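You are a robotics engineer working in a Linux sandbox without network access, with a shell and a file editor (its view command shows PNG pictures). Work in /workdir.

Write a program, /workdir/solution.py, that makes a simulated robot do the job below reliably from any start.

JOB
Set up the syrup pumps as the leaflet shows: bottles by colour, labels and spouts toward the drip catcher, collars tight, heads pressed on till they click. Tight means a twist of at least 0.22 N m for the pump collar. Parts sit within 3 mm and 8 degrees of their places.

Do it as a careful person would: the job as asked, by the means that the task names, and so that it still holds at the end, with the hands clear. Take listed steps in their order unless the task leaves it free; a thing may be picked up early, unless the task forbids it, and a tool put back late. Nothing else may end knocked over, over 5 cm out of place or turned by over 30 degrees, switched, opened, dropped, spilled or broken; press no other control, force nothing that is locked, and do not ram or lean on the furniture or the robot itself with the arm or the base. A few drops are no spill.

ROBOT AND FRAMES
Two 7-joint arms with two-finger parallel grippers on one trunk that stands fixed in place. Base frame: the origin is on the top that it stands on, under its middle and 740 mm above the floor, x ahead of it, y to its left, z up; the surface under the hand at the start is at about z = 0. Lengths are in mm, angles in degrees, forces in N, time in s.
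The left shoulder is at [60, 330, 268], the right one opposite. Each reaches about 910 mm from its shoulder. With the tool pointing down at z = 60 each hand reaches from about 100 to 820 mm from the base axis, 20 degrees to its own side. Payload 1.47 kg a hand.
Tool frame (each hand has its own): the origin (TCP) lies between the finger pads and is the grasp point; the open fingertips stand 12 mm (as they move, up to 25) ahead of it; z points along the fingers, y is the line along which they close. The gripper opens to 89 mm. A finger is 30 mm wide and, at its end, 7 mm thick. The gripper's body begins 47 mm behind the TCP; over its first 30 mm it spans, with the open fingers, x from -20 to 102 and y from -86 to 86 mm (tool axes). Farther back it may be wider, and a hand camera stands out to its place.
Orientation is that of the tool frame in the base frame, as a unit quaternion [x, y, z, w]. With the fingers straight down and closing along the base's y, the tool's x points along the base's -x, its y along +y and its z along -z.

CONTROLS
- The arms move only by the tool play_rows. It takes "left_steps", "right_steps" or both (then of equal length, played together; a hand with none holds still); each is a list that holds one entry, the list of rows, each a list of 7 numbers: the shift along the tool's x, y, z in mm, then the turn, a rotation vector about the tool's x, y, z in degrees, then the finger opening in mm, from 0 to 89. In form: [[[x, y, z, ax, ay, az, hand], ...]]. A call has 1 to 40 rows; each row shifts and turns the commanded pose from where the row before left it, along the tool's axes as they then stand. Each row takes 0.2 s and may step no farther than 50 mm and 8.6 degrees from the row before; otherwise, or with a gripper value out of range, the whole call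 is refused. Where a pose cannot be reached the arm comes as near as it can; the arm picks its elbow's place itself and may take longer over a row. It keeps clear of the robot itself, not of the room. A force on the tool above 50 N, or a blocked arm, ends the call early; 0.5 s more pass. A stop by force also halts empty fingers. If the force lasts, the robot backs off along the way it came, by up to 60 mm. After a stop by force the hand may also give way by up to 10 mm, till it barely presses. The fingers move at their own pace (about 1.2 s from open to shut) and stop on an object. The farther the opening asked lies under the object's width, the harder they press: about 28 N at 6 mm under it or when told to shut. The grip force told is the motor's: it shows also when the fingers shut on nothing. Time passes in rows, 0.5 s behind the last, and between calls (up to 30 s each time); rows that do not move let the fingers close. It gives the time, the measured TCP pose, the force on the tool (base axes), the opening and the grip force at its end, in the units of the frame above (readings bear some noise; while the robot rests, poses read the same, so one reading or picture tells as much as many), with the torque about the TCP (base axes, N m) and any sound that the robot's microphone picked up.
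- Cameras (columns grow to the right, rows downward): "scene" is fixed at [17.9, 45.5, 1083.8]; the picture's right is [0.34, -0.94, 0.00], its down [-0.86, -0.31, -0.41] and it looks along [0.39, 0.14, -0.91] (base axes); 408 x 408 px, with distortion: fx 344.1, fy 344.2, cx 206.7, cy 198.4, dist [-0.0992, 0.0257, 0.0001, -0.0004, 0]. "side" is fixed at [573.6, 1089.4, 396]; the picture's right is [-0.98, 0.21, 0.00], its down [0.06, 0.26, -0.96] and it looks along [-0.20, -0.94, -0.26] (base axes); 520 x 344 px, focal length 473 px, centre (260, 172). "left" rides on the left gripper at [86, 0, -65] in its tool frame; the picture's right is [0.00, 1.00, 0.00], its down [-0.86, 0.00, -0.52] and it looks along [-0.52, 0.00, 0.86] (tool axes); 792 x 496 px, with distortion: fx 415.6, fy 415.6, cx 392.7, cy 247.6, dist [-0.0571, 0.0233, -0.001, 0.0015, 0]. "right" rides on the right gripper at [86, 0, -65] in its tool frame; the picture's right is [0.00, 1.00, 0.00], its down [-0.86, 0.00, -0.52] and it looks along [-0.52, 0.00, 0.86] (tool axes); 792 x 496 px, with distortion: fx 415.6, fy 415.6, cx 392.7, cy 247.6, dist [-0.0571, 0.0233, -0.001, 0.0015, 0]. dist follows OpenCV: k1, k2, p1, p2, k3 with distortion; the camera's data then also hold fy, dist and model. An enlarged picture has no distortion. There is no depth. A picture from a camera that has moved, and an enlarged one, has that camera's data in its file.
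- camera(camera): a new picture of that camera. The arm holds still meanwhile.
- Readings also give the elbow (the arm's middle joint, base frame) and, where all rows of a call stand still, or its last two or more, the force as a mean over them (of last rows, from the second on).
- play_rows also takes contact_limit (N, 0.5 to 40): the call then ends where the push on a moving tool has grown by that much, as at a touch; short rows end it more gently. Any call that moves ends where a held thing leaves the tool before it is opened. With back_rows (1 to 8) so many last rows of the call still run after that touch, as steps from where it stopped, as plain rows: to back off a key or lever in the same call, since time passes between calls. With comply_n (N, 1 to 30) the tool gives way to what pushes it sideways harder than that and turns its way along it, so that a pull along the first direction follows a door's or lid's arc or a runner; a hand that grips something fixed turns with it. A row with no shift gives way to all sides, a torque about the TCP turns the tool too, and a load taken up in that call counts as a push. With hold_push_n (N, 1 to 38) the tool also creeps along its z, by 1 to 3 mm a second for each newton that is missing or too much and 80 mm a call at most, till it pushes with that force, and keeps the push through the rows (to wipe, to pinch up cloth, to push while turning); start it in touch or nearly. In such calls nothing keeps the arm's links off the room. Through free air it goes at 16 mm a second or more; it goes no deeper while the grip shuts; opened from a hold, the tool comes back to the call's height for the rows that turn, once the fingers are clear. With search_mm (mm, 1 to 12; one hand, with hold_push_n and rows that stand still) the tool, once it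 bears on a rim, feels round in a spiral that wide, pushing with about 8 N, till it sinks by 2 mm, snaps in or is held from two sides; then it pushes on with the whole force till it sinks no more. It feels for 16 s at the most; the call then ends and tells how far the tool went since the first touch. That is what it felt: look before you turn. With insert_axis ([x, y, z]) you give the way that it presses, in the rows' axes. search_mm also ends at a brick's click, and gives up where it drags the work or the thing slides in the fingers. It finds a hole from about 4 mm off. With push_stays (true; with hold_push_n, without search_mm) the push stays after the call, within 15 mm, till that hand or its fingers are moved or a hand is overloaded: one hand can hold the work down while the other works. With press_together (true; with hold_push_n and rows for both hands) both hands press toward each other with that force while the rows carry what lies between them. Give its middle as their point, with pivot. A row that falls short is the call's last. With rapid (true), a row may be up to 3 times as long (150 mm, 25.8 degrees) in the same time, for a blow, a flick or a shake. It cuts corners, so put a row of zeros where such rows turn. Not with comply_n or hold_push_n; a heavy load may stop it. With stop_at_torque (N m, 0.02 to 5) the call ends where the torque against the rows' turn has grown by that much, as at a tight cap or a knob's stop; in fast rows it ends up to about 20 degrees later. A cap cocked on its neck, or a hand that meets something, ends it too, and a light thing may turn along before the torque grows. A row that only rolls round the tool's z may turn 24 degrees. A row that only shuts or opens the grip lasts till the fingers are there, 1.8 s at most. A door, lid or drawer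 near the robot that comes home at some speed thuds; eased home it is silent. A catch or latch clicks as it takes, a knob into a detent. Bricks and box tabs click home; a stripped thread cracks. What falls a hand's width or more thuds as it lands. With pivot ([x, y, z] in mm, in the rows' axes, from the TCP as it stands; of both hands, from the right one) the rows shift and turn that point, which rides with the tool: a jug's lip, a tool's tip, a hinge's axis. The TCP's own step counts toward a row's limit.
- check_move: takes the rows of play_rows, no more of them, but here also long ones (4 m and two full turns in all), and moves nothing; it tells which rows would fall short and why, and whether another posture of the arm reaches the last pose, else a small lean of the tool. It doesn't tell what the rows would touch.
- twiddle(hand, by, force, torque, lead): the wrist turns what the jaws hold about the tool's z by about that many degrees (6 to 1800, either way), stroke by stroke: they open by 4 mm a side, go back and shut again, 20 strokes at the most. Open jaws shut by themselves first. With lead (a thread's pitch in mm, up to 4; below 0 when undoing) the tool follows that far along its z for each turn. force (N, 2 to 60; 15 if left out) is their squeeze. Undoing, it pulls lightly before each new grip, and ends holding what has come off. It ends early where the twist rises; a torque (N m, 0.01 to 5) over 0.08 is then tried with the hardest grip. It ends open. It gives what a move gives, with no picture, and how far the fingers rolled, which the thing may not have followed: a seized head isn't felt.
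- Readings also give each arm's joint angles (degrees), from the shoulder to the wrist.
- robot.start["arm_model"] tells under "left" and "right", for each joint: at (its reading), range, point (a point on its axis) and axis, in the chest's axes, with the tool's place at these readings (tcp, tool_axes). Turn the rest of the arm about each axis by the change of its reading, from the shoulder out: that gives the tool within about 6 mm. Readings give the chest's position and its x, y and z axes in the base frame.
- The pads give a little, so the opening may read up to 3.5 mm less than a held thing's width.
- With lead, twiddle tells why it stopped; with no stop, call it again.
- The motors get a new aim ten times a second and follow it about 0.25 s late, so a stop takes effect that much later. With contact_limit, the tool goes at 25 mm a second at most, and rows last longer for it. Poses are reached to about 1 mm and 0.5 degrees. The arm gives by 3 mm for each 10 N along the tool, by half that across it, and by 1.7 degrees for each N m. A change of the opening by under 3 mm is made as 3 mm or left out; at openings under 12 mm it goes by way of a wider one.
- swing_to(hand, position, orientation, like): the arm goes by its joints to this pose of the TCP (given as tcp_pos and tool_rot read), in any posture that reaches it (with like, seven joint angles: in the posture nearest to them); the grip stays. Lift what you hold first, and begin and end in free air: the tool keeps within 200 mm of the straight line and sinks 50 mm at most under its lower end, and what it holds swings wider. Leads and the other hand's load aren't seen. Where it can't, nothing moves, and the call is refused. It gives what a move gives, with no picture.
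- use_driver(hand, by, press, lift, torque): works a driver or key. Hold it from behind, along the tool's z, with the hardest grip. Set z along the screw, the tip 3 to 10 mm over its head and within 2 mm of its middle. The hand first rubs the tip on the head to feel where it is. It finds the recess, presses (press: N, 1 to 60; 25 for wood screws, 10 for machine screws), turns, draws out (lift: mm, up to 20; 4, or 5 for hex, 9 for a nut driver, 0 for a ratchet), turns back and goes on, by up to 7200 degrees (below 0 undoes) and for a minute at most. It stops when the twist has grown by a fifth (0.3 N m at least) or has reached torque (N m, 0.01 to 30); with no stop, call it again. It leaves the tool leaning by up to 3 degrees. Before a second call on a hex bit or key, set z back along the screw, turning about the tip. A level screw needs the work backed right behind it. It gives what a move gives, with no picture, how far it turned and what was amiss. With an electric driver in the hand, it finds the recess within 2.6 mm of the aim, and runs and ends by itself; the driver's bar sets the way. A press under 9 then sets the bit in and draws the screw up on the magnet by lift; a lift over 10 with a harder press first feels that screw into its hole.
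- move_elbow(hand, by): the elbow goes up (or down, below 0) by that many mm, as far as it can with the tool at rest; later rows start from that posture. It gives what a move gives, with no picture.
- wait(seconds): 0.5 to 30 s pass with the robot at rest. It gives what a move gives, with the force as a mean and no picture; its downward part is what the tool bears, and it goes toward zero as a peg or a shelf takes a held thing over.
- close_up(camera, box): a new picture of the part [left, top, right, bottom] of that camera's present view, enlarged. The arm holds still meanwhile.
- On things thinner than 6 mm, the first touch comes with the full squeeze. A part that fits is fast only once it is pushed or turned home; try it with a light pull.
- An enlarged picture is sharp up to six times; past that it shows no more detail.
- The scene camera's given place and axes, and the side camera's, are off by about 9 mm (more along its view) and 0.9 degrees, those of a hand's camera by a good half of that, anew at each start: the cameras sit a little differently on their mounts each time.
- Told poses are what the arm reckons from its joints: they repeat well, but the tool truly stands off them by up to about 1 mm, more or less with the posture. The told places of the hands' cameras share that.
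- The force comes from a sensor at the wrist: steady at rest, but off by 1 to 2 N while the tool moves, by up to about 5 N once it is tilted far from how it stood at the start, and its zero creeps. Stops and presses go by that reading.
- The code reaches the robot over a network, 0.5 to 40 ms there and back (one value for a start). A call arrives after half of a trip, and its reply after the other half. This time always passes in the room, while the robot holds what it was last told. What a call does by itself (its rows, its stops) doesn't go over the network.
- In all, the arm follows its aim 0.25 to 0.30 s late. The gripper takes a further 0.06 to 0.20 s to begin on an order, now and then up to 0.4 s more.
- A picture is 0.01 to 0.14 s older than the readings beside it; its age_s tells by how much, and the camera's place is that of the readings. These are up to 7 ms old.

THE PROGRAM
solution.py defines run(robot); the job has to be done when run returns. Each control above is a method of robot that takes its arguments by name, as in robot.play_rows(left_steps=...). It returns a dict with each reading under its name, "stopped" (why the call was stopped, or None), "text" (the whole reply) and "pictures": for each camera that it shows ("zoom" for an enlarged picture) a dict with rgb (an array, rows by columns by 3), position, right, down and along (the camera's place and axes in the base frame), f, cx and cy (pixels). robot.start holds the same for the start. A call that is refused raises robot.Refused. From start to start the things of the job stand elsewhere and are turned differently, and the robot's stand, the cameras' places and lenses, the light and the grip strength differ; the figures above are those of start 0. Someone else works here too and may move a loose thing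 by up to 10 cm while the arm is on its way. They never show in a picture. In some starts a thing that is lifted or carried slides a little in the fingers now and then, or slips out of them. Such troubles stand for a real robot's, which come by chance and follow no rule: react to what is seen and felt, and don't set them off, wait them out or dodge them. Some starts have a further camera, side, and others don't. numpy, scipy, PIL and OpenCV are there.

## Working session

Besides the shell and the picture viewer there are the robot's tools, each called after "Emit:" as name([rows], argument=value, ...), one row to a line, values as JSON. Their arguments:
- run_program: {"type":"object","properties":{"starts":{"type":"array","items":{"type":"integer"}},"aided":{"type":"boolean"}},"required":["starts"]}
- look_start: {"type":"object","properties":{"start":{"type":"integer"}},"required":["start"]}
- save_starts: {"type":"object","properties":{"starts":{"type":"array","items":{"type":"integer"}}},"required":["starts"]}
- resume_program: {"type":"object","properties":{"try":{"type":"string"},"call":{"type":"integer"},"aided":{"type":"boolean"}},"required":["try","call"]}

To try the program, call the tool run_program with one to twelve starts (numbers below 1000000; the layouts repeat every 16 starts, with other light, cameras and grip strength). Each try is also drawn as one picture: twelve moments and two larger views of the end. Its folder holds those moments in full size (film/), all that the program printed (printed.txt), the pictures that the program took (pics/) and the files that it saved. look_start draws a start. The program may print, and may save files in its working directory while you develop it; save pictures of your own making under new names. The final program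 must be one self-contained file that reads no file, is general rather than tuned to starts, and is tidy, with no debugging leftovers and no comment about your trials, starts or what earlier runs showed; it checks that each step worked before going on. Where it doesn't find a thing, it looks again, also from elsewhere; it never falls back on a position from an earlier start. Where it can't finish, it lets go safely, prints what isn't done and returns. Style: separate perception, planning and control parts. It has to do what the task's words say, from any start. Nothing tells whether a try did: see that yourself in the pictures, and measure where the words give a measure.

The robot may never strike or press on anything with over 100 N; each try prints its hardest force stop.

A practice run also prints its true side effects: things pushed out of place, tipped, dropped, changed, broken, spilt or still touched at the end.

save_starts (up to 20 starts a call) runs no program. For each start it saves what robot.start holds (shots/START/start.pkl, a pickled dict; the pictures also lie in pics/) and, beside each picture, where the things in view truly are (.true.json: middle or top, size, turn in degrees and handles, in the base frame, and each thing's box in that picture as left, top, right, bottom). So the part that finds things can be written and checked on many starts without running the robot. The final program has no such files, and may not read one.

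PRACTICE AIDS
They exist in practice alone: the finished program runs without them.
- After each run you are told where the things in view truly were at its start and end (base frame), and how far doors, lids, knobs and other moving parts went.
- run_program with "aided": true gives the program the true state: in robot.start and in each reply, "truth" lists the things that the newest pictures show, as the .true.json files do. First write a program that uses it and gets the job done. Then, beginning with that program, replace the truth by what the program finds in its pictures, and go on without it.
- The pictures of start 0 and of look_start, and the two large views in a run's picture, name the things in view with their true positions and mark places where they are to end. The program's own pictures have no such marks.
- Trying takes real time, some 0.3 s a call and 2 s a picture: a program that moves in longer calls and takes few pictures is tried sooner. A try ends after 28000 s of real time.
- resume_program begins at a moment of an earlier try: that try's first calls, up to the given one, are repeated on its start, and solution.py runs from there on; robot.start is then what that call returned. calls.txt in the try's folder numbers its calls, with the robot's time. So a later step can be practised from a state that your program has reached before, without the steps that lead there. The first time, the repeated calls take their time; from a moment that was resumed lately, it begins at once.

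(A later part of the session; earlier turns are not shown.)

```bash
cd /workdir; cat src/e_plan.py
```

```text
# =============================================================================
# Planning: grasps, places to look from, and routes between them
# =============================================================================

SENSES = {"left": 1, "right": -1}
FINGERS_DOWN = twist(about_y=180)
WRIST_BEHIND, WRIST_ASIDE, ARM_LONGEST, ARM_SHORTEST = 247.0, 76.0, 638.0, 135.0
ROW_SHIFT, CARRYING_SHIFT, SWEEP_STEP, ROW_TURN = 44.0, 32.0, 30.0, 8.2


def tool_pose(point, azimuth, lean=0.0):
    """The tool with its camera looking toward the azimuth and its fingers leaning that way."""
    return upright(*point, azimuth) @ twist(about_y=-lean) @ FINGERS_DOWN


def looking_at(camera, target, azimuth, distance, lean=0.0):
    """The tool's pose that puts the target in the middle of the picture; camera is its pose in the tool's frame."""
    tool = tool_pose((0, 0, 0), azimuth, lean)
    return twist(*(target - mapped(tool @ camera, (0, 0, distance)))) @ tool


def azimuth_and_lean(tool):
    """The tool's turn about the upright, and the rotation vector that then tips it."""
    axis = np.cross(-UP, tool[:3, 2])
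    lean = unit(axis) * np.degrees(np.arctan2(length(axis), -tool[2, 2]))
    return yaw_of(twist(0, 0, 0, *-lean) @ tool @ FINGERS_DOWN), lean


def wrist_of(side, tool):
    return tool[:3, 3] - WRIST_BEHIND * tool[:3, 2] - SHOULDERS[side]


def stretch(side, tool):
    """The distance from the shoulder to the wrist joint."""
    wrist = wrist_of(side, tool)
    return length(wrist - WRIST_ASIDE * unit(wrist - tool[:3, 2] * (wrist @ tool[:3, 2])))


def slant_of(tool):
    """The angle between the fingers and straight down."""
    return 180 - tilt_of(tool)


def slanted(tool):
    return slant_of(tool) > 42


def roll_of(side, tool):
    """About the last joint's angle, counted so that the ends of its range lie near 0 and 360."""
    return (azimuth_and_lean(tool)[0] - heading(wrist_of(side, tool))) % 360


def in_reach(side, tool, spare_roll=11.0):
    return (ARM_SHORTEST < stretch(side, tool) < ARM_LONGEST
            and spare_roll < roll_of(side, tool) < 360 - spare_roll)


def robot_in_the_way(side):
    """The parts of the robot from which a hand has to keep away."""
    return [*TRUNK, *(Thing("arm", KEPT_FROM_OWN_FOOT if other == side else KEPT_FROM_OTHER_ARM, upright(*shoulder[:2]))
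                      for other, shoulder in SHOULDERS.items())]


def highest(side, tool, wanted):
    """The wanted height for this pose, or the nearest lower one that the arm reaches."""
    return next((z for z in np.arange(wanted, 30.0, -5.0)
                 if stretch(side, raised(tool, z - tool[2, 3])) < ARM_LONGEST), min(wanted, 30.0))


def fan(radius, turn, lean, bearings):
    """Poses round the left shoulder, above all things, from which the camera takes in the table."""
    return [tool_pose((*(SHOULDERS["left"] + radius * direction(bearing))[:2], 350.0), bearing + turn, lean)
            for bearing in bearings]


SURVEYS = (fan(470, -45, 5, (-5, 25, 55)) + fan(470, -90, -18, range(48, -81, -16))
           + fan(300, 90, -18, range(-80, 49, 32)),
           fan(500, 60, -8, range(56, -73, -21)) + fan(340, -90, -10, range(-100, 81, 30)))


@cache
def gripper_shape(opening, with_wrist):
    return Shape(finger_solids(opening) + PALM + CAMERA_MOUNT + [WRIST_ROOM] * with_wrist)


def gripper_at(tool, opening):
    """The gripper as a thing. The wrist counts where it comes down among the things."""
    return Thing("gripper", gripper_shape(round(opening), bool(slanted(tool))), tool)


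def lowest(thing):
    return (thing.shape.points @ thing.pose[2, :3]).min() + thing.pose[2, 3]


def gap(mover, others, enough):
    """The least distance from a thing to the others, counted up to enough."""
    least, middle = enough, mover.middle
    for other in others:
        if other.distance(middle[None])[0] - mover.shape.radius > least:
            continue
        pair = (mover, other) if other.shape.radius > 110 else (other, mover)
        points = mapped(pair[0].pose, pair[0].shape.points)
        points = points[length(points - pair[1].middle, axis=1) < pair[1].shape.radius + least]
        if len(points):
            least = min(least, pair[1].distance(points).min())
    return least


def clearance(tools, opening, others, load=None, enough=30.0):
    """The least gap of the gripper, and of a load posed in the tool's frame, over these poses."""
    least = enough
    for tool in tools:
        least = gap(gripper_at(tool, opening), others, least)
        if load is not None:
            least = gap(load.at(tool @ load.pose), others, least)
        if least < -5:
            break
    return least


def vantages(side, camera, points, azimuth, distance, lean, others):
    """Free poses near the one described from which the camera sees the points, the nearest first."""
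    for turn, farther, more in sorted(itertools.product((0, -20, 20, -40, 40), (0, 50, -40, 100), (0, -15, 15, -30)),
                                      key=lambda change: length(np.divide(change, (20, 50, 15)))):
        tool = looking_at(camera, points.mean(0), azimuth + turn, distance + farther, lean + more)
        if in_reach(side, tool) and clearance([tool], 89, others) >= 25:
            hidden = np.any([hidden_by(thing, points, (tool @ camera)[:3, 3]) for thing in others], axis=0)
            if hidden.mean() < 0.1:
                yield tool


def line(start, goal, shift=ROW_SHIFT, turn=ROW_TURN):
    """Poses, a row apart, straight from the start to the goal."""
    step = untwist(inverse(start) @ goal)
    count = max(1, int(np.ceil(max(length(step[:3]) / shift, length(step[3:]) / turn))))
    return [start @ twist(*step * (index + 1) / count) for index in range(count)]


def sweep(side, start, goal, bulge, timing):
    """Poses at z = 0 that go round the shoulder from under the start to under the goal.

    The hand turns during the part of the way that timing gives, in the sense that keeps its last joint in range.
    """
    shoulder = SHOULDERS[side][:2]
    ends = [pose[:2, 3] - shoulder for pose in (start, goal)]
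    radii, bearing = [length(end) for end in ends], heading(ends[0])
    swing = heading(ends[1]) - bearing
    (azimuth, lean), (last_azimuth, last_lean) = azimuth_and_lean(start), azimuth_and_lean(goal)
    turn = roll_of(side, goal) - roll_of(side, start) + swing
    turn += wrapped(last_azimuth - azimuth - turn)
    way = abs(np.radians(swing)) * max(radii) + abs(radii[1] - radii[0]) + 2 * abs(bulge)
    turning = np.hypot(turn, length(last_lean - lean)) / (timing[1] - timing[0])
    poses = []
    for share in np.linspace(0, 1, int(max(way / SWEEP_STEP, turning / (ROW_TURN - 0.4))) + 2):
        turned = np.clip((share - timing[0]) / (timing[1] - timing[0]), 0, 1)
        radius = radii[0] + share * (radii[1] - radii[0]) + bulge * np.sin(np.pi * share)
        pose = twist(0, 0, 0, *(lean + turned * (last_lean - lean))) @ tool_pose((0, 0, 0), azimuth + turned * turn)
        pose[:2, 3] = shoulder + radius * direction(bearing + share * swing)[:2]
        poses.append(pose)
    return poses


def over_things(side, level, first_z, last_z, cruising_z, is_clear):
    """The level poses, raised to the cruising height and over what is in the way; None if the arm is too short."""
    gone = np.cumsum([0, *itertools.starmap(apart, itertools.pairwise(level))])
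    left, heights = gone[-1] - gone, []
    wanted = np.max([np.minimum(cruising_z, np.minimum(first_z + gone, last_z + left)),
                     first_z - gone, last_z - 2 * left], axis=0)
    for pose, z in zip(level, wanted):
        top = highest(side, pose, 560.0)
        heights.append(next((z for z in np.arange(min(z, top), top + 1, 15) if is_clear(raised(pose, z))), None))
        if heights[-1] is None:
            return None
    ramps = np.max(heights - 2 * np.maximum(abs(gone - gone[:, None]) - SWEEP_STEP / 2, 0), axis=1)
    return [raised(pose, highest(side, pose, z)) for pose, z in zip(level, ramps)]


def routes(side, start, goal, opening, others, load=None):
    """Ways from pose to pose that keep clear of the others, the roomy and plain ones first.

    An empty hand goes high; a load goes low, so that it has not far to fall.
    """
    spare_roll = min(11.0, *(abs(wrapped(roll_of(side, end))) for end in (start, goal))) - 3
    hanging = max(24.0, -(load.points @ start[2, :3]).min()) if load else 24.0
    pace = CARRYING_SHIFT if load else ROW_SHIFT

    def room(pose, enough):
        movers = [gripper_at(pose, opening), *([load.at(pose @ load.pose)] if load else [])]
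        return clearance([pose], opening, others, load, min(enough, *map(lowest, movers)))

    def keeps(pose, margin):
        margin = min(margin, *(end_gap - 1 + 0.1 * apart(pose, end) for end, end_gap in ends))
        return room(pose, margin) >= margin

    ends = [(end, room(end, 30.0)) for end in (start, goal)]
    for margin, timing, bulge, over in itertools.product(
            (22.0, 8.0) if ends[1][1] > 0 else (), ((0, 1), (0.5, 1), (0, 0.5)), (0, -70, 70, 140, -140, -220),
            (40,) if load else (165, 60)):
        corners = over_things(side, sweep(side, start, goal, bulge, timing), start[2, 3], goal[2, 3], hanging + over,
                              lambda pose: keeps(pose, margin))
        if corners:
            poses = [pose for first, second in itertools.pairwise([start, *corners, goal])
                     if not np.allclose(first, second, atol=1e-3) for pose in line(first, second, pace)] or [goal]
            if (all(in_reach(side, pose, spare_roll) for pose in poses[:-1] if apart(pose, start) > 1)
                    and all(keeps(pose, 0.6 * margin if margin > 10 else margin - 3) for pose in poses)):
                yield poses


def round_shoulder(side, bearing, radius, z, roll):
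    return tool_pose((*(SHOULDERS[side] + radius * direction(bearing))[:2], z), bearing + roll)


def home(side, roll=180.0):
    """A pose in free air, far from the wall."""
    return round_shoulder(side, {"left": 40, "right": 60}[side], 400, 400, roll)


# From home to where an arm is out of the other's way; the right one folds to pass the wall.
PARKING = {"left": [round_shoulder("left", 135, 490, 420, 180)],
           "right": [round_shoulder("right", bearing, radius, z, 270)
                     for bearing, radius, z in ((50, 165, 380), (-125, 165, 380), (-125, 490, 420))]}


ANY_TURN = tuple(range(0, 360, 15))
ANY_LEAN = (0, -12, 12, -24, 24, -34, 34)
ANY_SIDE = (-60, -75, -90, 30, -120, 120, -150, 150)
APPROACH, RETREAT, OVER_TABLE = 75.0, 60.0, 2.5


@dataclass(frozen=True)
class Hold:
    """How a standing part of some kind is taken."""
    width: float            # between the pads
    height: float           # on the part, down to which the fingertips reach
    spare: float            # the opening exceeds the width by this on the way in
    squeeze: float          # and lies under it by this to hold
    lift: float             # how far the part is drawn out
    hover: float            # how far above its place it is brought
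    alike: tuple            # turns of the part that come to the same
    turns: tuple = ANY_TURN             # of the tool against the part
    leans: tuple = ANY_LEAN
    shifts: tuple = ((0, 0),)           # along the part's x and z

    def pinch(self, point, turn, lean):
        """The tool's pose that has the point between the pads, just behind their ends."""
        return tool_pose(point, turn, lean) @ twist(z=6 - fingertips_ahead(self.width))

    def grasps(self, part):
        """The tool's poses in the part's frame, each with a cost for being less sure than the plain one."""
        for (along, higher), lean, turn in itertools.product(self.shifts, self.leans, self.turns):
            lower_corner = 6 * np.cos(np.radians(lean)) + 15 * np.sin(np.radians(abs(lean)))
            yield (self.pinch((along, 0, self.height + higher + max(6.0, lower_corner - 3)), turn, lean),
                   0.3 * abs(lean) + 0.025 * lean ** 2 + 0.15 * abs(along) + higher)


@dataclass(frozen=True)
class FallenHold(Hold):
    """How a fallen part is taken: so slantwise that the wrist can turn it over."""
    span: tuple = (0, 0)    # of the heights on the part at which the pads may bear; they aim at the height

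    def grasps(self, part):
        down, axis = -part.pose[2, :3], np.outer(spaced(*self.span, 1.0), UP)
        lying, tip = abs(down[2]) < 0.9, fingertips_ahead(self.width)
        turns = (heading(down), heading(down) + 180) if lying else ANY_TURN
        for lean, turn, aside, higher in itertools.product(self.leans, turns, (0, -4, 4), (0, -7, 7)):
            tool = part.pose @ self.pinch(aside * direction(turn) + UP * (self.height + higher), turn, lean)
            corners = mapped(tool, lattice((-15, 15), (-self.width / 2 - 7, self.width / 2 + 7), [tip]))
            held = inverse(part.pose) @ raised(tool, max(OVER_TABLE - corners[:, 2].min(), 0))
            on_pads = mapped(inverse(held), axis)
            borne = np.count_nonzero((abs(on_pads[:, 0]) < 13) & (abs(on_pads[:, 2] - tip + 15) < 13))
            if slant_of(tool) < 66 and borne >= 6:
                yield held, 0.5 * max(14 - borne, 0) + 0.3 * (abs(aside) + abs(higher))


HOLDS = {
    "catcher": Hold(50, CATCHER_TOP - 6, 16, 9, 40, 32, (0, 180), (0, 180), shifts=((0, 0), (-70, 0), (70, 0))),
    "bottle": Hold(50, 68, 20, 9, 40, 36, (0,), FACES, shifts=((0, 0), (0, 6), (0, 20))),
    "body": Hold(10, 131, 22, 10, 128, 125, ANY_TURN, leans=ANY_LEAN[:5]),
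    "collar": Hold(36.5, 4, 16, 9, 40, 72, ANY_TURN),
    "spring": Hold(20.5, 5, 16, 4, 40, 52, ANY_TURN),
    "head": Hold(32, 6, 16, 9, 40, 32, (0,), (90, 270, 60, 120, 240, 300)),
}
FALLEN_HOLDS = {
    "bottle": FallenHold(50, 80, 20, 9, 40, 36, ANY_TURN, leans=ANY_SIDE[:4], span=(50, 100)),
    "body": FallenHold(10, 147, 22, 10, 40, 125, ANY_TURN, leans=ANY_SIDE[:4], span=(129, 161)),
    "collar": FallenHold(36.5, 11.5, 16, 9, 40, 72, ANY_TURN, leans=ANY_SIDE, span=(0, 19)),
    "spring": FallenHold(20.5, 18.5, 16, 4, 40, 52, ANY_TURN, leans=ANY_SIDE[:4], span=(2, 23)),
    "head": FallenHold(24, 1, 14, 9, 40, 32, ANY_TURN, leans=ANY_SIDE[1:], span=(0, 18)),
}


def hold_for(part):
    return (HOLDS if part.standing else FALLEN_HOLDS)[part.name]


def backed_off(part, tool, by):
    """The open hand moved back from a part: upward from a high one, else along its own axis."""
    return raised(tool, by) if part.middle[2] > 45 and not slanted(tool) else tool @ twist(z=-by)


def drawn_out(part, tool):
    """The tool once it has lifted the part clear of where it rests."""
    hold = hold_for(part)
    if not part.standing or slanted(tool):
        return raised(tool, hold.lift)
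    return backed_off(part, tool, hold.hover if part.pose[2, 3] > 100 else hold.lift)


@dataclass
class Plan:
    """A way to move a part: the arm, the grasp in the part's frame, and the part's pose at the end."""
    part: Thing
    hold: Hold
    side: str
    held: np.ndarray
    place: np.ndarray
    pocket: int             # None if the place is on the table
    cost: float

    @property
    def grasp(self):
        return self.part.pose @ self.held

    @property
    def release(self):
        return self.place @ self.held


def tightness(gap_left):
    return 60 * np.exp(-gap_left / 5)


def slant_cost(tool):
    return 0.15 * max(slant_of(tool) - 36, 0)


def pick_cost(side, part, tool, others):
    """What it costs to take the part with the tool at this pose; None if that can't be done."""
    hold = hold_for(part)
    way = [*(backed_off(part, tool, by) for by in (0, 25, 50, APPROACH)), drawn_out(part, tool)]
    if not all(in_reach(side, pose) for pose in (way[0], *way[-2:])):
        return None
    kept = clearance(way, hold.width + hold.spare, others, enough=25.0)
    closed = gripper_at(tool, hold.width + 3)
    if kept < 1 or gap(closed, [part], 5.0) < 0 or lowest(closed) < 0.5:
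        return None
    return (tightness(kept) + slant_cost(tool) + 0.01 * abs(roll_of(side, tool) - 180)
            + 0.15 * max(max(stretch(side, pose) for pose in way[-2:]) - 590, 0))


def place_cost(side, hold, placed, tool, others):
    """What it costs to let a part go with the tool at this pose; None if that can't be done."""
    way = [tool, raised(tool, 30), backed_off(placed, tool, RETREAT), raised(tool, max(hold.hover, RETREAT))]
    if slant_of(tool) > 95 or not all(in_reach(side, pose, 14.0) for pose in (way[0], *way[-2:])):
        return None
    kept = clearance(way, hold.width + 10, others, enough=20.0)
    if kept < 1 or lowest(gripper_at(tool, hold.width)) < 0.5:
        return None
    return (tightness(kept) + slant_cost(tool) + 0.15 * max(stretch(side, way[-1]) - 570, 0)
            + 0.1 * max(260 - stretch(side, tool), 0))


def picks(side, part, others):
    """The grasps by which this arm can take the part, each with its cost."""
    others = [other for other in others if other is not part]
    costs = [(held, doubt, pick_cost(side, part, part.pose @ held, others))
             for held, doubt in hold_for(part).grasps(part)]
    return [(held, doubt + cost) for held, doubt, cost in costs if cost is not None]


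def same_places(part, held, place):
    """The poses that come to the same as the place. A part is laid on its side only with the jaws level."""
    if part.at(place).standing:
        return [place @ spin for spin in turns(*hold_for(part).alike)]
    spins = turns(*ANY_TURN) if HOLDS[part.name].alike == ANY_TURN else turns(0)
    return [place @ spin for spin in spins if abs((place @ spin @ held)[2, 1]) < 0.15]


def plans(side, part, place, pocket, others, passed=()):
    """The ways to take the part to the place, best first. There the hand may come near the passed things."""
    hold, found, ends = hold_for(part), [], {}
    around = [other for other in others if other not in (*passed, part)]
    for held, pick in picks(side, part, others):
        ways = []
        for pose in same_places(part, held, place):
            end = pose @ held
            if (key := tuple(np.round(end, 2).ravel())) not in ends:
                ends[key] = place_cost(side, hold, part.at(pose), end, around)
            if ends[key] is not None:
                cost = pick + ends[key] + 0.02 * abs(roll_of(side, end) - roll_of(side, part.pose @ held))
                ways.append(Plan(part, hold, side, held, pose, pocket, cost))
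        found += sorted(ways, key=lambda plan: plan.cost)[:1 if part.standing else None]
    return unlike(found)


def unlike(found):
    """The plans in the order of their costs, without those that differ little from a cheaper one."""
    kept = {}
    for plan in sorted(found, key=lambda plan: plan.cost):
        kept.setdefault(tuple(np.round(np.r_[plan.grasp[:3, :3].ravel(), plan.release[:3, :3].ravel(),
                                             plan.held[:2, 3] / 300], 1)), plan)
    return list(kept.values())


def way_of(plan, start, others):
    """The legs of the tool's whole way for a plan, or None if one of them has no clear route."""
    part, hold, tool, end = plan.part, plan.hold, plan.grasp, plan.release
    lifted, load = drawn_out(part, tool), part.at(inverse(plan.held))
    there = next(routes(plan.side, start, backed_off(part, tool, APPROACH), hold.width + hold.spare, others), None)
    carry = there and next(routes(plan.side, lifted, raised(end, hold.hover), hold.width,
                                  [other for other in others if other is not part], load), None)
    return carry and [there, [tool], [lifted], carry, [end], [backed_off(part.at(plan.place), end, RETREAT)]]


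def rests_for(part):
    """The ways in which the part can be set down: standing, unless it is a body, and a fallen one also on its side."""
    lying = [sought.rest for sought in FALLEN[part.name] if not part.standing and tilt_of(sought.rest) < 135]
    return lying if part.name == "body" else [np.eye(4), *lying]


def spare_places(part, others, most=6):
    """Open places on the table where a part can wait: amid the other things, and handy for both arms."""
    middles = np.array([thing.middle[:2] for thing in others if thing.name != "wall"], np.float32)
    hull, spots = cv2.convexHull(middles), lattice(range(100, 600, 25), range(-200, 700, 25), [20])
    spots = spots[[cv2.pointPolygonTest(hull, tuple(spot[:2]), True) > 0 for spot in spots]]
    room = np.min([other.distance(spots) for other in others if other is not part], axis=0)
    room -= length(part.shape.points[:, :2], axis=1).max()
    reaches = np.array([length(spots[:, :2] - shoulder[:2], axis=1) for shoulder in SHOULDERS.values()])
    worth = np.minimum(room, 90) - 0.3 * np.maximum(abs(reaches[0] - 400) - 120, 0) - 0.05 * reaches[1]
    found = []
    for index in np.argsort(-worth):
        place = upright(*spots[index, :2])
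        if room[index] > 15 and len(found) < most and all(apart(place, other) > 70 for other in found):
            found.append(place)
    return found


def stances(point, azimuths, stroke, opening, others):
    """The left hand's upright poses at the point with room to turn on by the stroke, the best first."""
    costs = {}
    for azimuth in azimuths:
        tools = [tool_pose(point, azimuth + turned) for turned in spaced(0, stroke, 20)]
        if all(in_reach("left", tool, 35.0) for tool in tools) and (kept := clearance(tools, opening, others)) > 1:
            costs[azimuth] = tightness(kept) + 0.01 * abs(roll_of("left", tools[0]) + stroke / 2 - 180)
    return [tool_pose(point, azimuth) for azimuth in sorted(costs, key=costs.get)]
```

```bash
cd /workdir; cat src/f_control.py src/g_job.py
```

```text
# =============================================================================
# Control: one hand with its camera
# =============================================================================

class Setback(Exception):
    """A step did not come off."""


class Hand:
    """Moves one arm. Rows add to the commanded pose, so that pose is kept here as the aim."""

    def __init__(self, robot, side):
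        self.robot, self.side, self.mount = robot, side, Mount()
        self._read(robot.start)
        self.aim, self.asked = self.pose, float(np.clip(self.opening, 0, 89))
        picture = robot.start["pictures"][side]
        self.camera, self.lens = inverse(self.pose) @ camera_pose(picture), picture

    def _reading(self, name):
        return np.array(self.reply[f"{self.side}_{name}"], float)

    def _read(self, reply):
        self.reply, self.pose = reply, np.eye(4)
        self.pose[:3, :3] = Rotation.from_quat(self._reading("tool_rot")).as_matrix()
        self.pose[:3, 3] = self._reading("tcp_pos")

    def _order(self, control, **arguments):
        try:
            self._read(control(**arguments))
        except self.robot.Refused as refusal:
            raise Setback(f"the {self.side} arm refused an order") from refusal

    @property
    def opening(self):
        return float(self._reading("opening"))

    @property
    def force(self):
        return self._reading("ft_force")

    def _rows(self, poses, start):
        return [[*map(float, untwist(inverse(first) @ second)), self.asked]
                for first, second in itertools.pairwise([start, *poses])]

    def _play(self, rows, **options):
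        self._order(self.robot.play_rows, **{f"{self.side}_steps": [rows]}, **options)
        LOG(self, rows, options)
        return self.reply["stopped"]

    @property
    def fell_short(self):
        return any("out of reach" in key for key in self.reply)

    @property
    def heard(self):
        return str(self.reply.get("heard") or "")

    @property
    def grips(self):
        return self._reading("gripper_force") > 4 and self.opening > 3

    @property
    def contorted(self):
        """Whether the arm has drifted far from the plain posture in which the plans take it to be."""
        joints = self._reading("joint angles")
        return abs(joints[2]) > 50 or abs(180 + joints[6] * SENSES[self.side] - roll_of(self.side, self.pose)) > 60

    def can_follow(self, *legs):
        """Asks the robot whether the arm gets through these lists of poses, one after the other."""
        for stride in itertools.count(1):
            poses = [pose for leg in legs for pose in leg[(len(leg) - 1) % stride::stride]]
            if len(poses) <= 40:
                break
        try:
            reply = self.robot.check_move(**{f"{self.side}_steps": [self._rows(poses, self.aim)]})
        except self.robot.Refused as refusal:
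            NOTE("check refused", refusal)
            return False
        CHECKED(self, reply, poses)
        return "every row is in reach" in reply["text"]

    def follow(self, poses, **options):
        """Goes through the poses, one to a row, and rests. Returns why it was stopped, or None."""
        poses = list(poses) + ([] if options else [poses[-1]])
        for first in range(0, len(poses), 40):
            part = poses[first:first + 40]
            stopped = self._play(self._rows(part, self.aim), **options)
            if stopped or self.fell_short or "hold_push_n" in options:
                self.aim = self.pose
                return stopped or ("out of reach" if self.fell_short else None)
            self.aim = part[-1]
        if not options and length(self.force) < 8:
            self.aim = self.aim @ twist(*0.3 * untwist(inverse(self.aim) @ self.pose))
        return None

    def go(self, poses):
        """Goes through the poses in free air."""
        if stopped := self.follow(poses):
            raise Setback(f"the {self.side} arm was stopped ({stopped.split(';')[0]})")

    def move(self, goal, pace=ROW_SHIFT):
        self.go(line(self.aim, goal, pace))

    def rise(self, z, pace=15.0):
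        """Goes straight up toward the height, as far as the arm gets."""
        if (by := highest(self.side, self.aim, z) - self.aim[2, 3]) > 1:
            self.follow(line(self.aim, raised(self.aim, by), pace))

    def feel(self, goal, limit, pace=4.0):
        """Goes straight toward the goal till the push has grown by the limit; tells whether it did."""
        stopped = self.follow(line(self.aim, goal, pace), contact_limit=limit)
        if stopped and "force" not in stopped:
            raise Setback(f"the {self.side} arm was stopped ({stopped.split(';')[0]})")
        return bool(stopped)

    def press(self, force, rows, shift=(0.0, 0.0), **options):
        """Pushes straight down with the force, and meanwhile shifts by so much in the level."""
        poses = [twist(*np.multiply(shift, min(1.0, (row + 1) / max(rows - 2, 1)))) @ self.aim for row in range(rows)]
        self.follow(poses, hold_push_n=force, insert_axis=(-UP @ self.aim[:3, :3]).tolist(), **options)

    def screw(self, by, torque, lead):
        """Turns what lies between the fingers, stroke by stroke. Returns how far, and why it stopped."""
        self._order(self.robot.twiddle, hand=self.side, by=by, force=15, torque=torque, lead=lead)
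        LOG(self, [], {})
        self.aim, self.asked = self.pose, self.opening
        return abs(self.reply.get("fingers rolled", 0.0)), self.reply["stopped"] or ""

    def swing(self, goal):
        """Goes by the joints to the goal, into a plain posture with the elbow up."""
        first = -heading(wrist_of(self.side, goal)) * SENSES[self.side]
        last = (roll_of(self.side, goal) - 180) * SENSES[self.side]
        self._order(self.robot.swing_to, hand=self.side, position=goal[:3, 3].tolist(),
                    orientation=Rotation.from_matrix(goal[:3, :3]).as_quat().tolist(),
                    like=[first, 0.0, 0.0, 100.0, 0.0, 90.0, last])
        LOG(self, [], {"swing": 1})
        self.aim = self.pose

    def set_fingers(self, opening):
        self.asked = float(np.clip(opening, 0, 89))
        self._play([[0.0] * 6 + [self.asked]])

    def view_from(self, tool):
        """What the camera would take in with the tool at this pose; the picture itself is not new."""
        view = View(self.lens, self.mount, [Thing("fingers", Shape(finger_solids(self.opening)), tool)])
        view.told = tool @ self.camera
        return view

    def fingers_in(self, views):
        """The mean of whole views, posed in the tool's frame: the fingers stand out in it, and all else fades."""
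        view = View({**self.lens, "rgb": np.mean([view.rgb for view in views], axis=0)}, self.mount)
        view.told = self.camera
        return view

    def look(self, points=None, margin=12.0):
        """A new picture, enlarged around the points if they are given."""
        size = np.array(self.lens["rgb"].shape[1::-1])
        if points is None:
            picture = self.robot.camera(camera=self.side)["pictures"][self.side]
        else:
            view = self.view_from(self.pose)
            pixels = view.project(points)
            spare = margin * view.focal[0] / length(view.eye - points, axis=1).min()
            low, high = np.clip(pixels.min(0) - spare, 0, size - 40), np.clip(pixels.max(0) + spare, 40, size)
            low, high = np.minimum(low, high - 40), np.maximum(high, low + 40)
            picture = self.robot.close_up(camera=self.side, box=[*map(int, low), *map(int, high)])["pictures"]["zoom"]
        KEEP(self, picture)
        self.pose = camera_pose(picture) @ inverse(self.camera)
        return View(picture, self.mount, self.view_from(self.pose).in_the_way)


# =============================================================================
# Control: looking, taking and carrying
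# =============================================================================

ABOVE_ALL = 350.0


class Worker:
    """One arm at work among the things on the bench, while the other stays out of its way."""

    def __init__(self, robot):
        self.hand, self.idle = Hand(robot, "left"), Hand(robot, "right")
        self.bench = Bench()
        self.plan = None        # the one that is being carried out
        self.load = None        # the part in the fingers, posed in the tool's frame

    @property
    def carried(self):
        return self.load.at(self.hand.pose @ self.load.pose)

    def obstacles(self, *without, side=None):
        return self.bench.things(*without) + robot_in_the_way(side or self.hand.side)

    def try_routes(self, hand, goal):
        """Goes to the goal by a clear route that the arm can follow; tells whether there was one."""
        for poses in itertools.islice(routes(hand.side, hand.aim, goal, hand.asked, self.obstacles(), self.load), 5):
            if hand.can_follow(poses):
                hand.go(poses)
                return True
        NOTE("no route", goal[:3, 3])
        return False

    def straighten(self):
        """Brings the arm back into its plain posture, in free air."""
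        hand = self.hand
        goal = home(hand.side, np.clip(roll_of(hand.side, hand.aim), 60, 300))
        if not self.try_routes(hand, goal):
            hand.rise(goal[2, 3])
        if hand.pose[2, 3] > ABOVE_ALL - 10:
            hand.swing(goal)

    def reach(self, goal):
        """Goes to the goal, if need be in another posture; tells whether the arm got there."""
        if self.try_routes(self.hand, goal):
            return True
        if not self.hand.contorted:
            return False
        self.straighten()
        return self.try_routes(self.hand, goal)

    def travel(self, goal):
        if not self.reach(goal):
            raise Setback(f"the {self.hand.side} arm has no clear way")

    def park(self):
        self.hand.asked = 20.0
        for goal in PARKING[self.hand.side]:
            self.travel(goal)
        self.hand, self.idle = self.idle, self.hand

    def make_room(self):
        """Lifts both hands above all things, and takes the right arm out of the way."""
        for hand in (self.hand, self.idle):
            hand.rise(ABOVE_ALL)
        self.hand, self.idle = self.idle, self.hand
        self.park()

    def use(self, side):
        """Makes this arm the one at work."""
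        if side != self.hand.side:
            self.travel(home(self.hand.side))
            self.park()
            for goal in [*PARKING[side][-2::-1], home(side)]:
                self.travel(goal)
        if self.hand.contorted:
            self.straighten()

    def look_at(self, points, azimuth, distance, lean=0.0, margin=15.0):
        """Goes to where the camera sees the points, and returns that view; None if it gets to no such place."""
        hand = self.hand
        hand.asked = 89.0
        for tool in itertools.islice(vantages(hand.side, hand.camera, points, azimuth, distance, lean,
                                              self.obstacles()), 3):
            if self.reach(tool):
                return hand.look(points, margin)
        return None

    def calibrate(self, fingers):
        """Looks at the caddy from all sides to learn how the camera sits; returns the views."""
        mount, caddy = self.hand.mount, self.bench.caddy
        inward = heading(SHOULDERS[self.hand.side] - caddy.middle)
        top = mapped(caddy.pose, lattice((-130, 0, 130), (-72, 0, 72), [CADDY_TOP + 1]))
        views = [self.look_at(top, inward + turn, distance, lean, 30.0) for turn, distance, lean
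                 in ((125, 400, 0), (65, 300, -20), (0, 430, 10), (0, 260, 0), (-65, 420, -20), (-125, 300, 0))]
        views, before = [view for view in views if view], mount.error
        match = calibrate(mount, views, caddy, 4.0, self.bench.things(caddy), fingers)
        NOTE("calibrated", mount.error, match, len(views))
        if not match.good(0.72):
            mount.error = before
            raise Setback("the caddy does not show clearly")
        self.bench.move_station(upright(*match.pose[:2, 3], 0, yaw_of(match.pose)))
        return views

    def read_tags(self, views):
        """Which colour goes into which pocket; where the tags do not show, the leaflet's order stands."""
        caddy, others = self.bench.caddy, self.bench.things(self.bench.caddy)
        view = self.look_at(mapped(caddy.pose, np.vstack(TAGS) - (0, 1, 0)), yaw_of(caddy.pose) + 90, 280)
        self.bench.colours = pocket_colours(caddy, [view] if view else views, others) or LEAFLET_COLOURS

    def look_at_side(self, bottle, turn):
        """A view of the side that faces -y after this turn of the bottle's frame; the view also corrects that frame."""
        side = bottle.pose @ twist(about_z=turn)
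        patches = mapped(side, LABEL_PATCHES.reshape(-1, 3) - (0, 1, 0))
        if view := self.look_at(patches, yaw_of(side) + 90, 230, margin=60.0):
            if (match := self.sight(bottle, (4, 4, 0, 0, 0, 3), view)).good():
                bottle.pose = match.pose
        return view

    def read_label(self, bottle, views=()):
        """Looks at the bottle's sides, as far as the camera gets at them, till it is clear which bears the label."""
        narrow_label(bottle, views, self.bench.things(bottle))
        for turn in FACES:
            if turn in bottle.label_turns and len(bottle.label_turns) > 1 and (view := self.look_at_side(bottle, turn)):
                narrow_label(bottle, [view], self.bench.things(bottle))

    def close_views(self, part):
        """Views of a part from two sides."""
        inward, points = heading(SHOULDERS["left"] - part.middle), part.points[::8]
        points = points + 3 * unit(points - part.middle)
        views = (self.look_at(points[points[:, 2] >= np.median(points[:, 2])], inward + turn, 250, margin=45.0)
                 for turn in (-90, 90, 0))
        return list(itertools.islice(filter(None, views), 2))

    def survey(self):
        """Looks over the whole table, again from elsewhere while anything is missing, and closely at what fell."""
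        bench, views, first = self.bench, [], self.bench.colours is None
        self.use("left")
        self.hand.asked = 89.0
        for poses in SURVEYS:
            views += [self.hand.look() for tool in poses if self.reach(tool)]
            if found := views and (bench.find_caddy(views) if first else bench.find_station(views)):
                bench.take_stock(views)
                if not bench.missing():
                    break
        if not found:
            raise Setback("the caddy does not show")
        if first:
            self.read_tags(views + self.calibrate(self.hand.fingers_in(views)))
        if not bench.astray.issuperset(bench.missing()):
            bench.astray.update(bench.missing())
            bench.take_stock(views)
        if close := [view for part in bench.loose if part.name in bench.astray for view in self.close_views(part)]:
            bench.take_stock(views + close)
        for bottle in [part for part in bench.loose if part.name == "bottle" and part.standing]:
            self.read_label(bottle, views)
        bench.note_seated()

    def sight(self, thing, spread, view=None, within=()):
        """The thing's match from where the hand is, near its expected pose. Within are the things that make it up."""
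        view = view or self.hand.look(thing.points, 6 + max(spread[:3]))
        match = locate(thing, [view], spread, self.bench.things(thing, *within) + ([self.carried] if self.load else []))
        NOTE("sight", thing.name, match, untwist(inverse(thing.pose) @ match.pose))
        return match

    def has_hold(self):
        return self.hand.grips and abs(self.hand.opening - self.plan.hold.width) < 4

    def check_load(self, view=None):
        """Makes sure that the part is still in the fingers, and finds how it sits there."""
        hand, name = self.hand, self.load.name
        if not self.has_hold():
            raise Setback(f"the {name} is not in the fingers")
        if not hand.mount.known:
            return
        view = view or hand.look(self.carried.points, 10)
        pinch = hand.pose @ twist(z=fingertips_ahead(hand.opening) - 6)
        match = fit(self.carried, [view], (2, 0, 0, 0, 0, 0), (0, 0.5, 0.3, 0.3, 0.7, 0.3), axes=pinch)
        NOTE("in hand", name, match, untwist(inverse(pinch) @ match.pose @ inverse(self.carried.pose) @ pinch), TRUE(name, self.carried.middle))
        for sunk in (3, 13, 23):
            if match.good(0.9 if sunk < 10 else 0.7):
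                break
            slid = fit(self.carried.at(raised(self.carried.pose, -sunk)), [view], (4, 0, 6, 0, 6, 0),
                       (0, 0.5, 0, 0.5, 0, 0.5), axes=pinch)
            NOTE("slid" if slid.share > match.share + 0.1 else "no slide", name, slid, untwist(inverse(pinch) @ slid.pose @ inverse(self.carried.pose) @ pinch))
            match = slid if slid.share > match.share + 0.1 else match
        if not match.good(0.35, 10):
            raise Setback(f"the {name} does not sit in the fingers as it should")
        self.load.pose = inverse(hand.pose) @ match.pose

    def take(self, plan):
        """Goes to the plan's part, looks where exactly it is, grips it and lifts it."""
        self.plan, hand, part, hold = plan, self.hand, plan.part, plan.hold
        hand.asked = hold.width + hold.spare
        self.travel(backed_off(part, plan.grasp, APPROACH))
        if hand.mount.known:
            match = self.sight(part, (4.2, 4.2, 0, 0, 0, 0 if part.standing and hold.alike == ANY_TURN else 4))
            if not match.good(0.5):
                raise Setback(f"the {part.name} is not where it was")
            part.pose = match.pose
        hand.move(backed_off(part, plan.grasp, 55))
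        if hand.feel(plan.grasp, 6) and length(hand.pose[:3, 3] - plan.grasp[:3, 3]) > 2.5:
            raise Setback(f"the fingers met something beside the {part.name}")
        hand.set_fingers(hold.width - hold.squeeze)
        if not self.has_hold():
            hand.set_fingers(hold.width + hold.spare)
            raise Setback(f"the fingers did not close on the {part.name}")
        self.load = part.at(inverse(hand.pose) @ part.pose)
        self.load.pose[1, 3] -= mapped(self.load.pose, UP * hold.height)[1]
        self.bench.loose.remove(part)
        hand.move(drawn_out(part, hand.aim), 15)
        self.check_load()

    def holding_at(self, pose):
        """The tool's pose that brings the load to this pose."""
        return pose @ inverse(self.load.pose)

    def let_go(self, place):
        """Opens the fingers a little and draws the hand back. Returns the part, now loose at the place."""
        hand, part = self.hand, self.load.at(place)
        hand.set_fingers(self.plan.hold.width + (5 if part.name == "catcher" else 10))
        self.load = None
        self.bench.loose.append(part)
        hand.move(backed_off(part, hand.aim, RETREAT), 12)
        return part

    def set_down(self, place):
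        """Lowers the load toward the place till it touches, and leaves it there. Returns the part."""
        if not self.hand.feel(self.holding_at(raised(place, 6)), 4):
            self.hand.feel(self.holding_at(raised(place, -4)), 4)
        return self.let_go(place)

    def put_back(self):
        plan = self.plan
        if apart(self.carried.pose, plan.place) < 20:
            self.hand.rise(plan.release[2, 3] + plan.hold.hover)
        self.travel(drawn_out(plan.part, self.holding_at(plan.part.pose)))
        self.set_down(plan.part.pose)

    def put_down_here(self):
        self.set_down(raised(self.carried.pose, -lowest(self.carried)))

    def back_off(self):
        """After a setback: gets rid of what the hand still holds, and lifts it clear."""
        if self.load:
            self.bench.astray.add(self.load.name)
        for way_out in (self.put_back, self.put_down_here):
            with contextlib.suppress(Setback):
                if self.load and self.hand.grips:
                    way_out()
        self.load = None
        with contextlib.suppress(Setback):
            self.hand.rise(self.hand.aim[2, 3] + 130)
```

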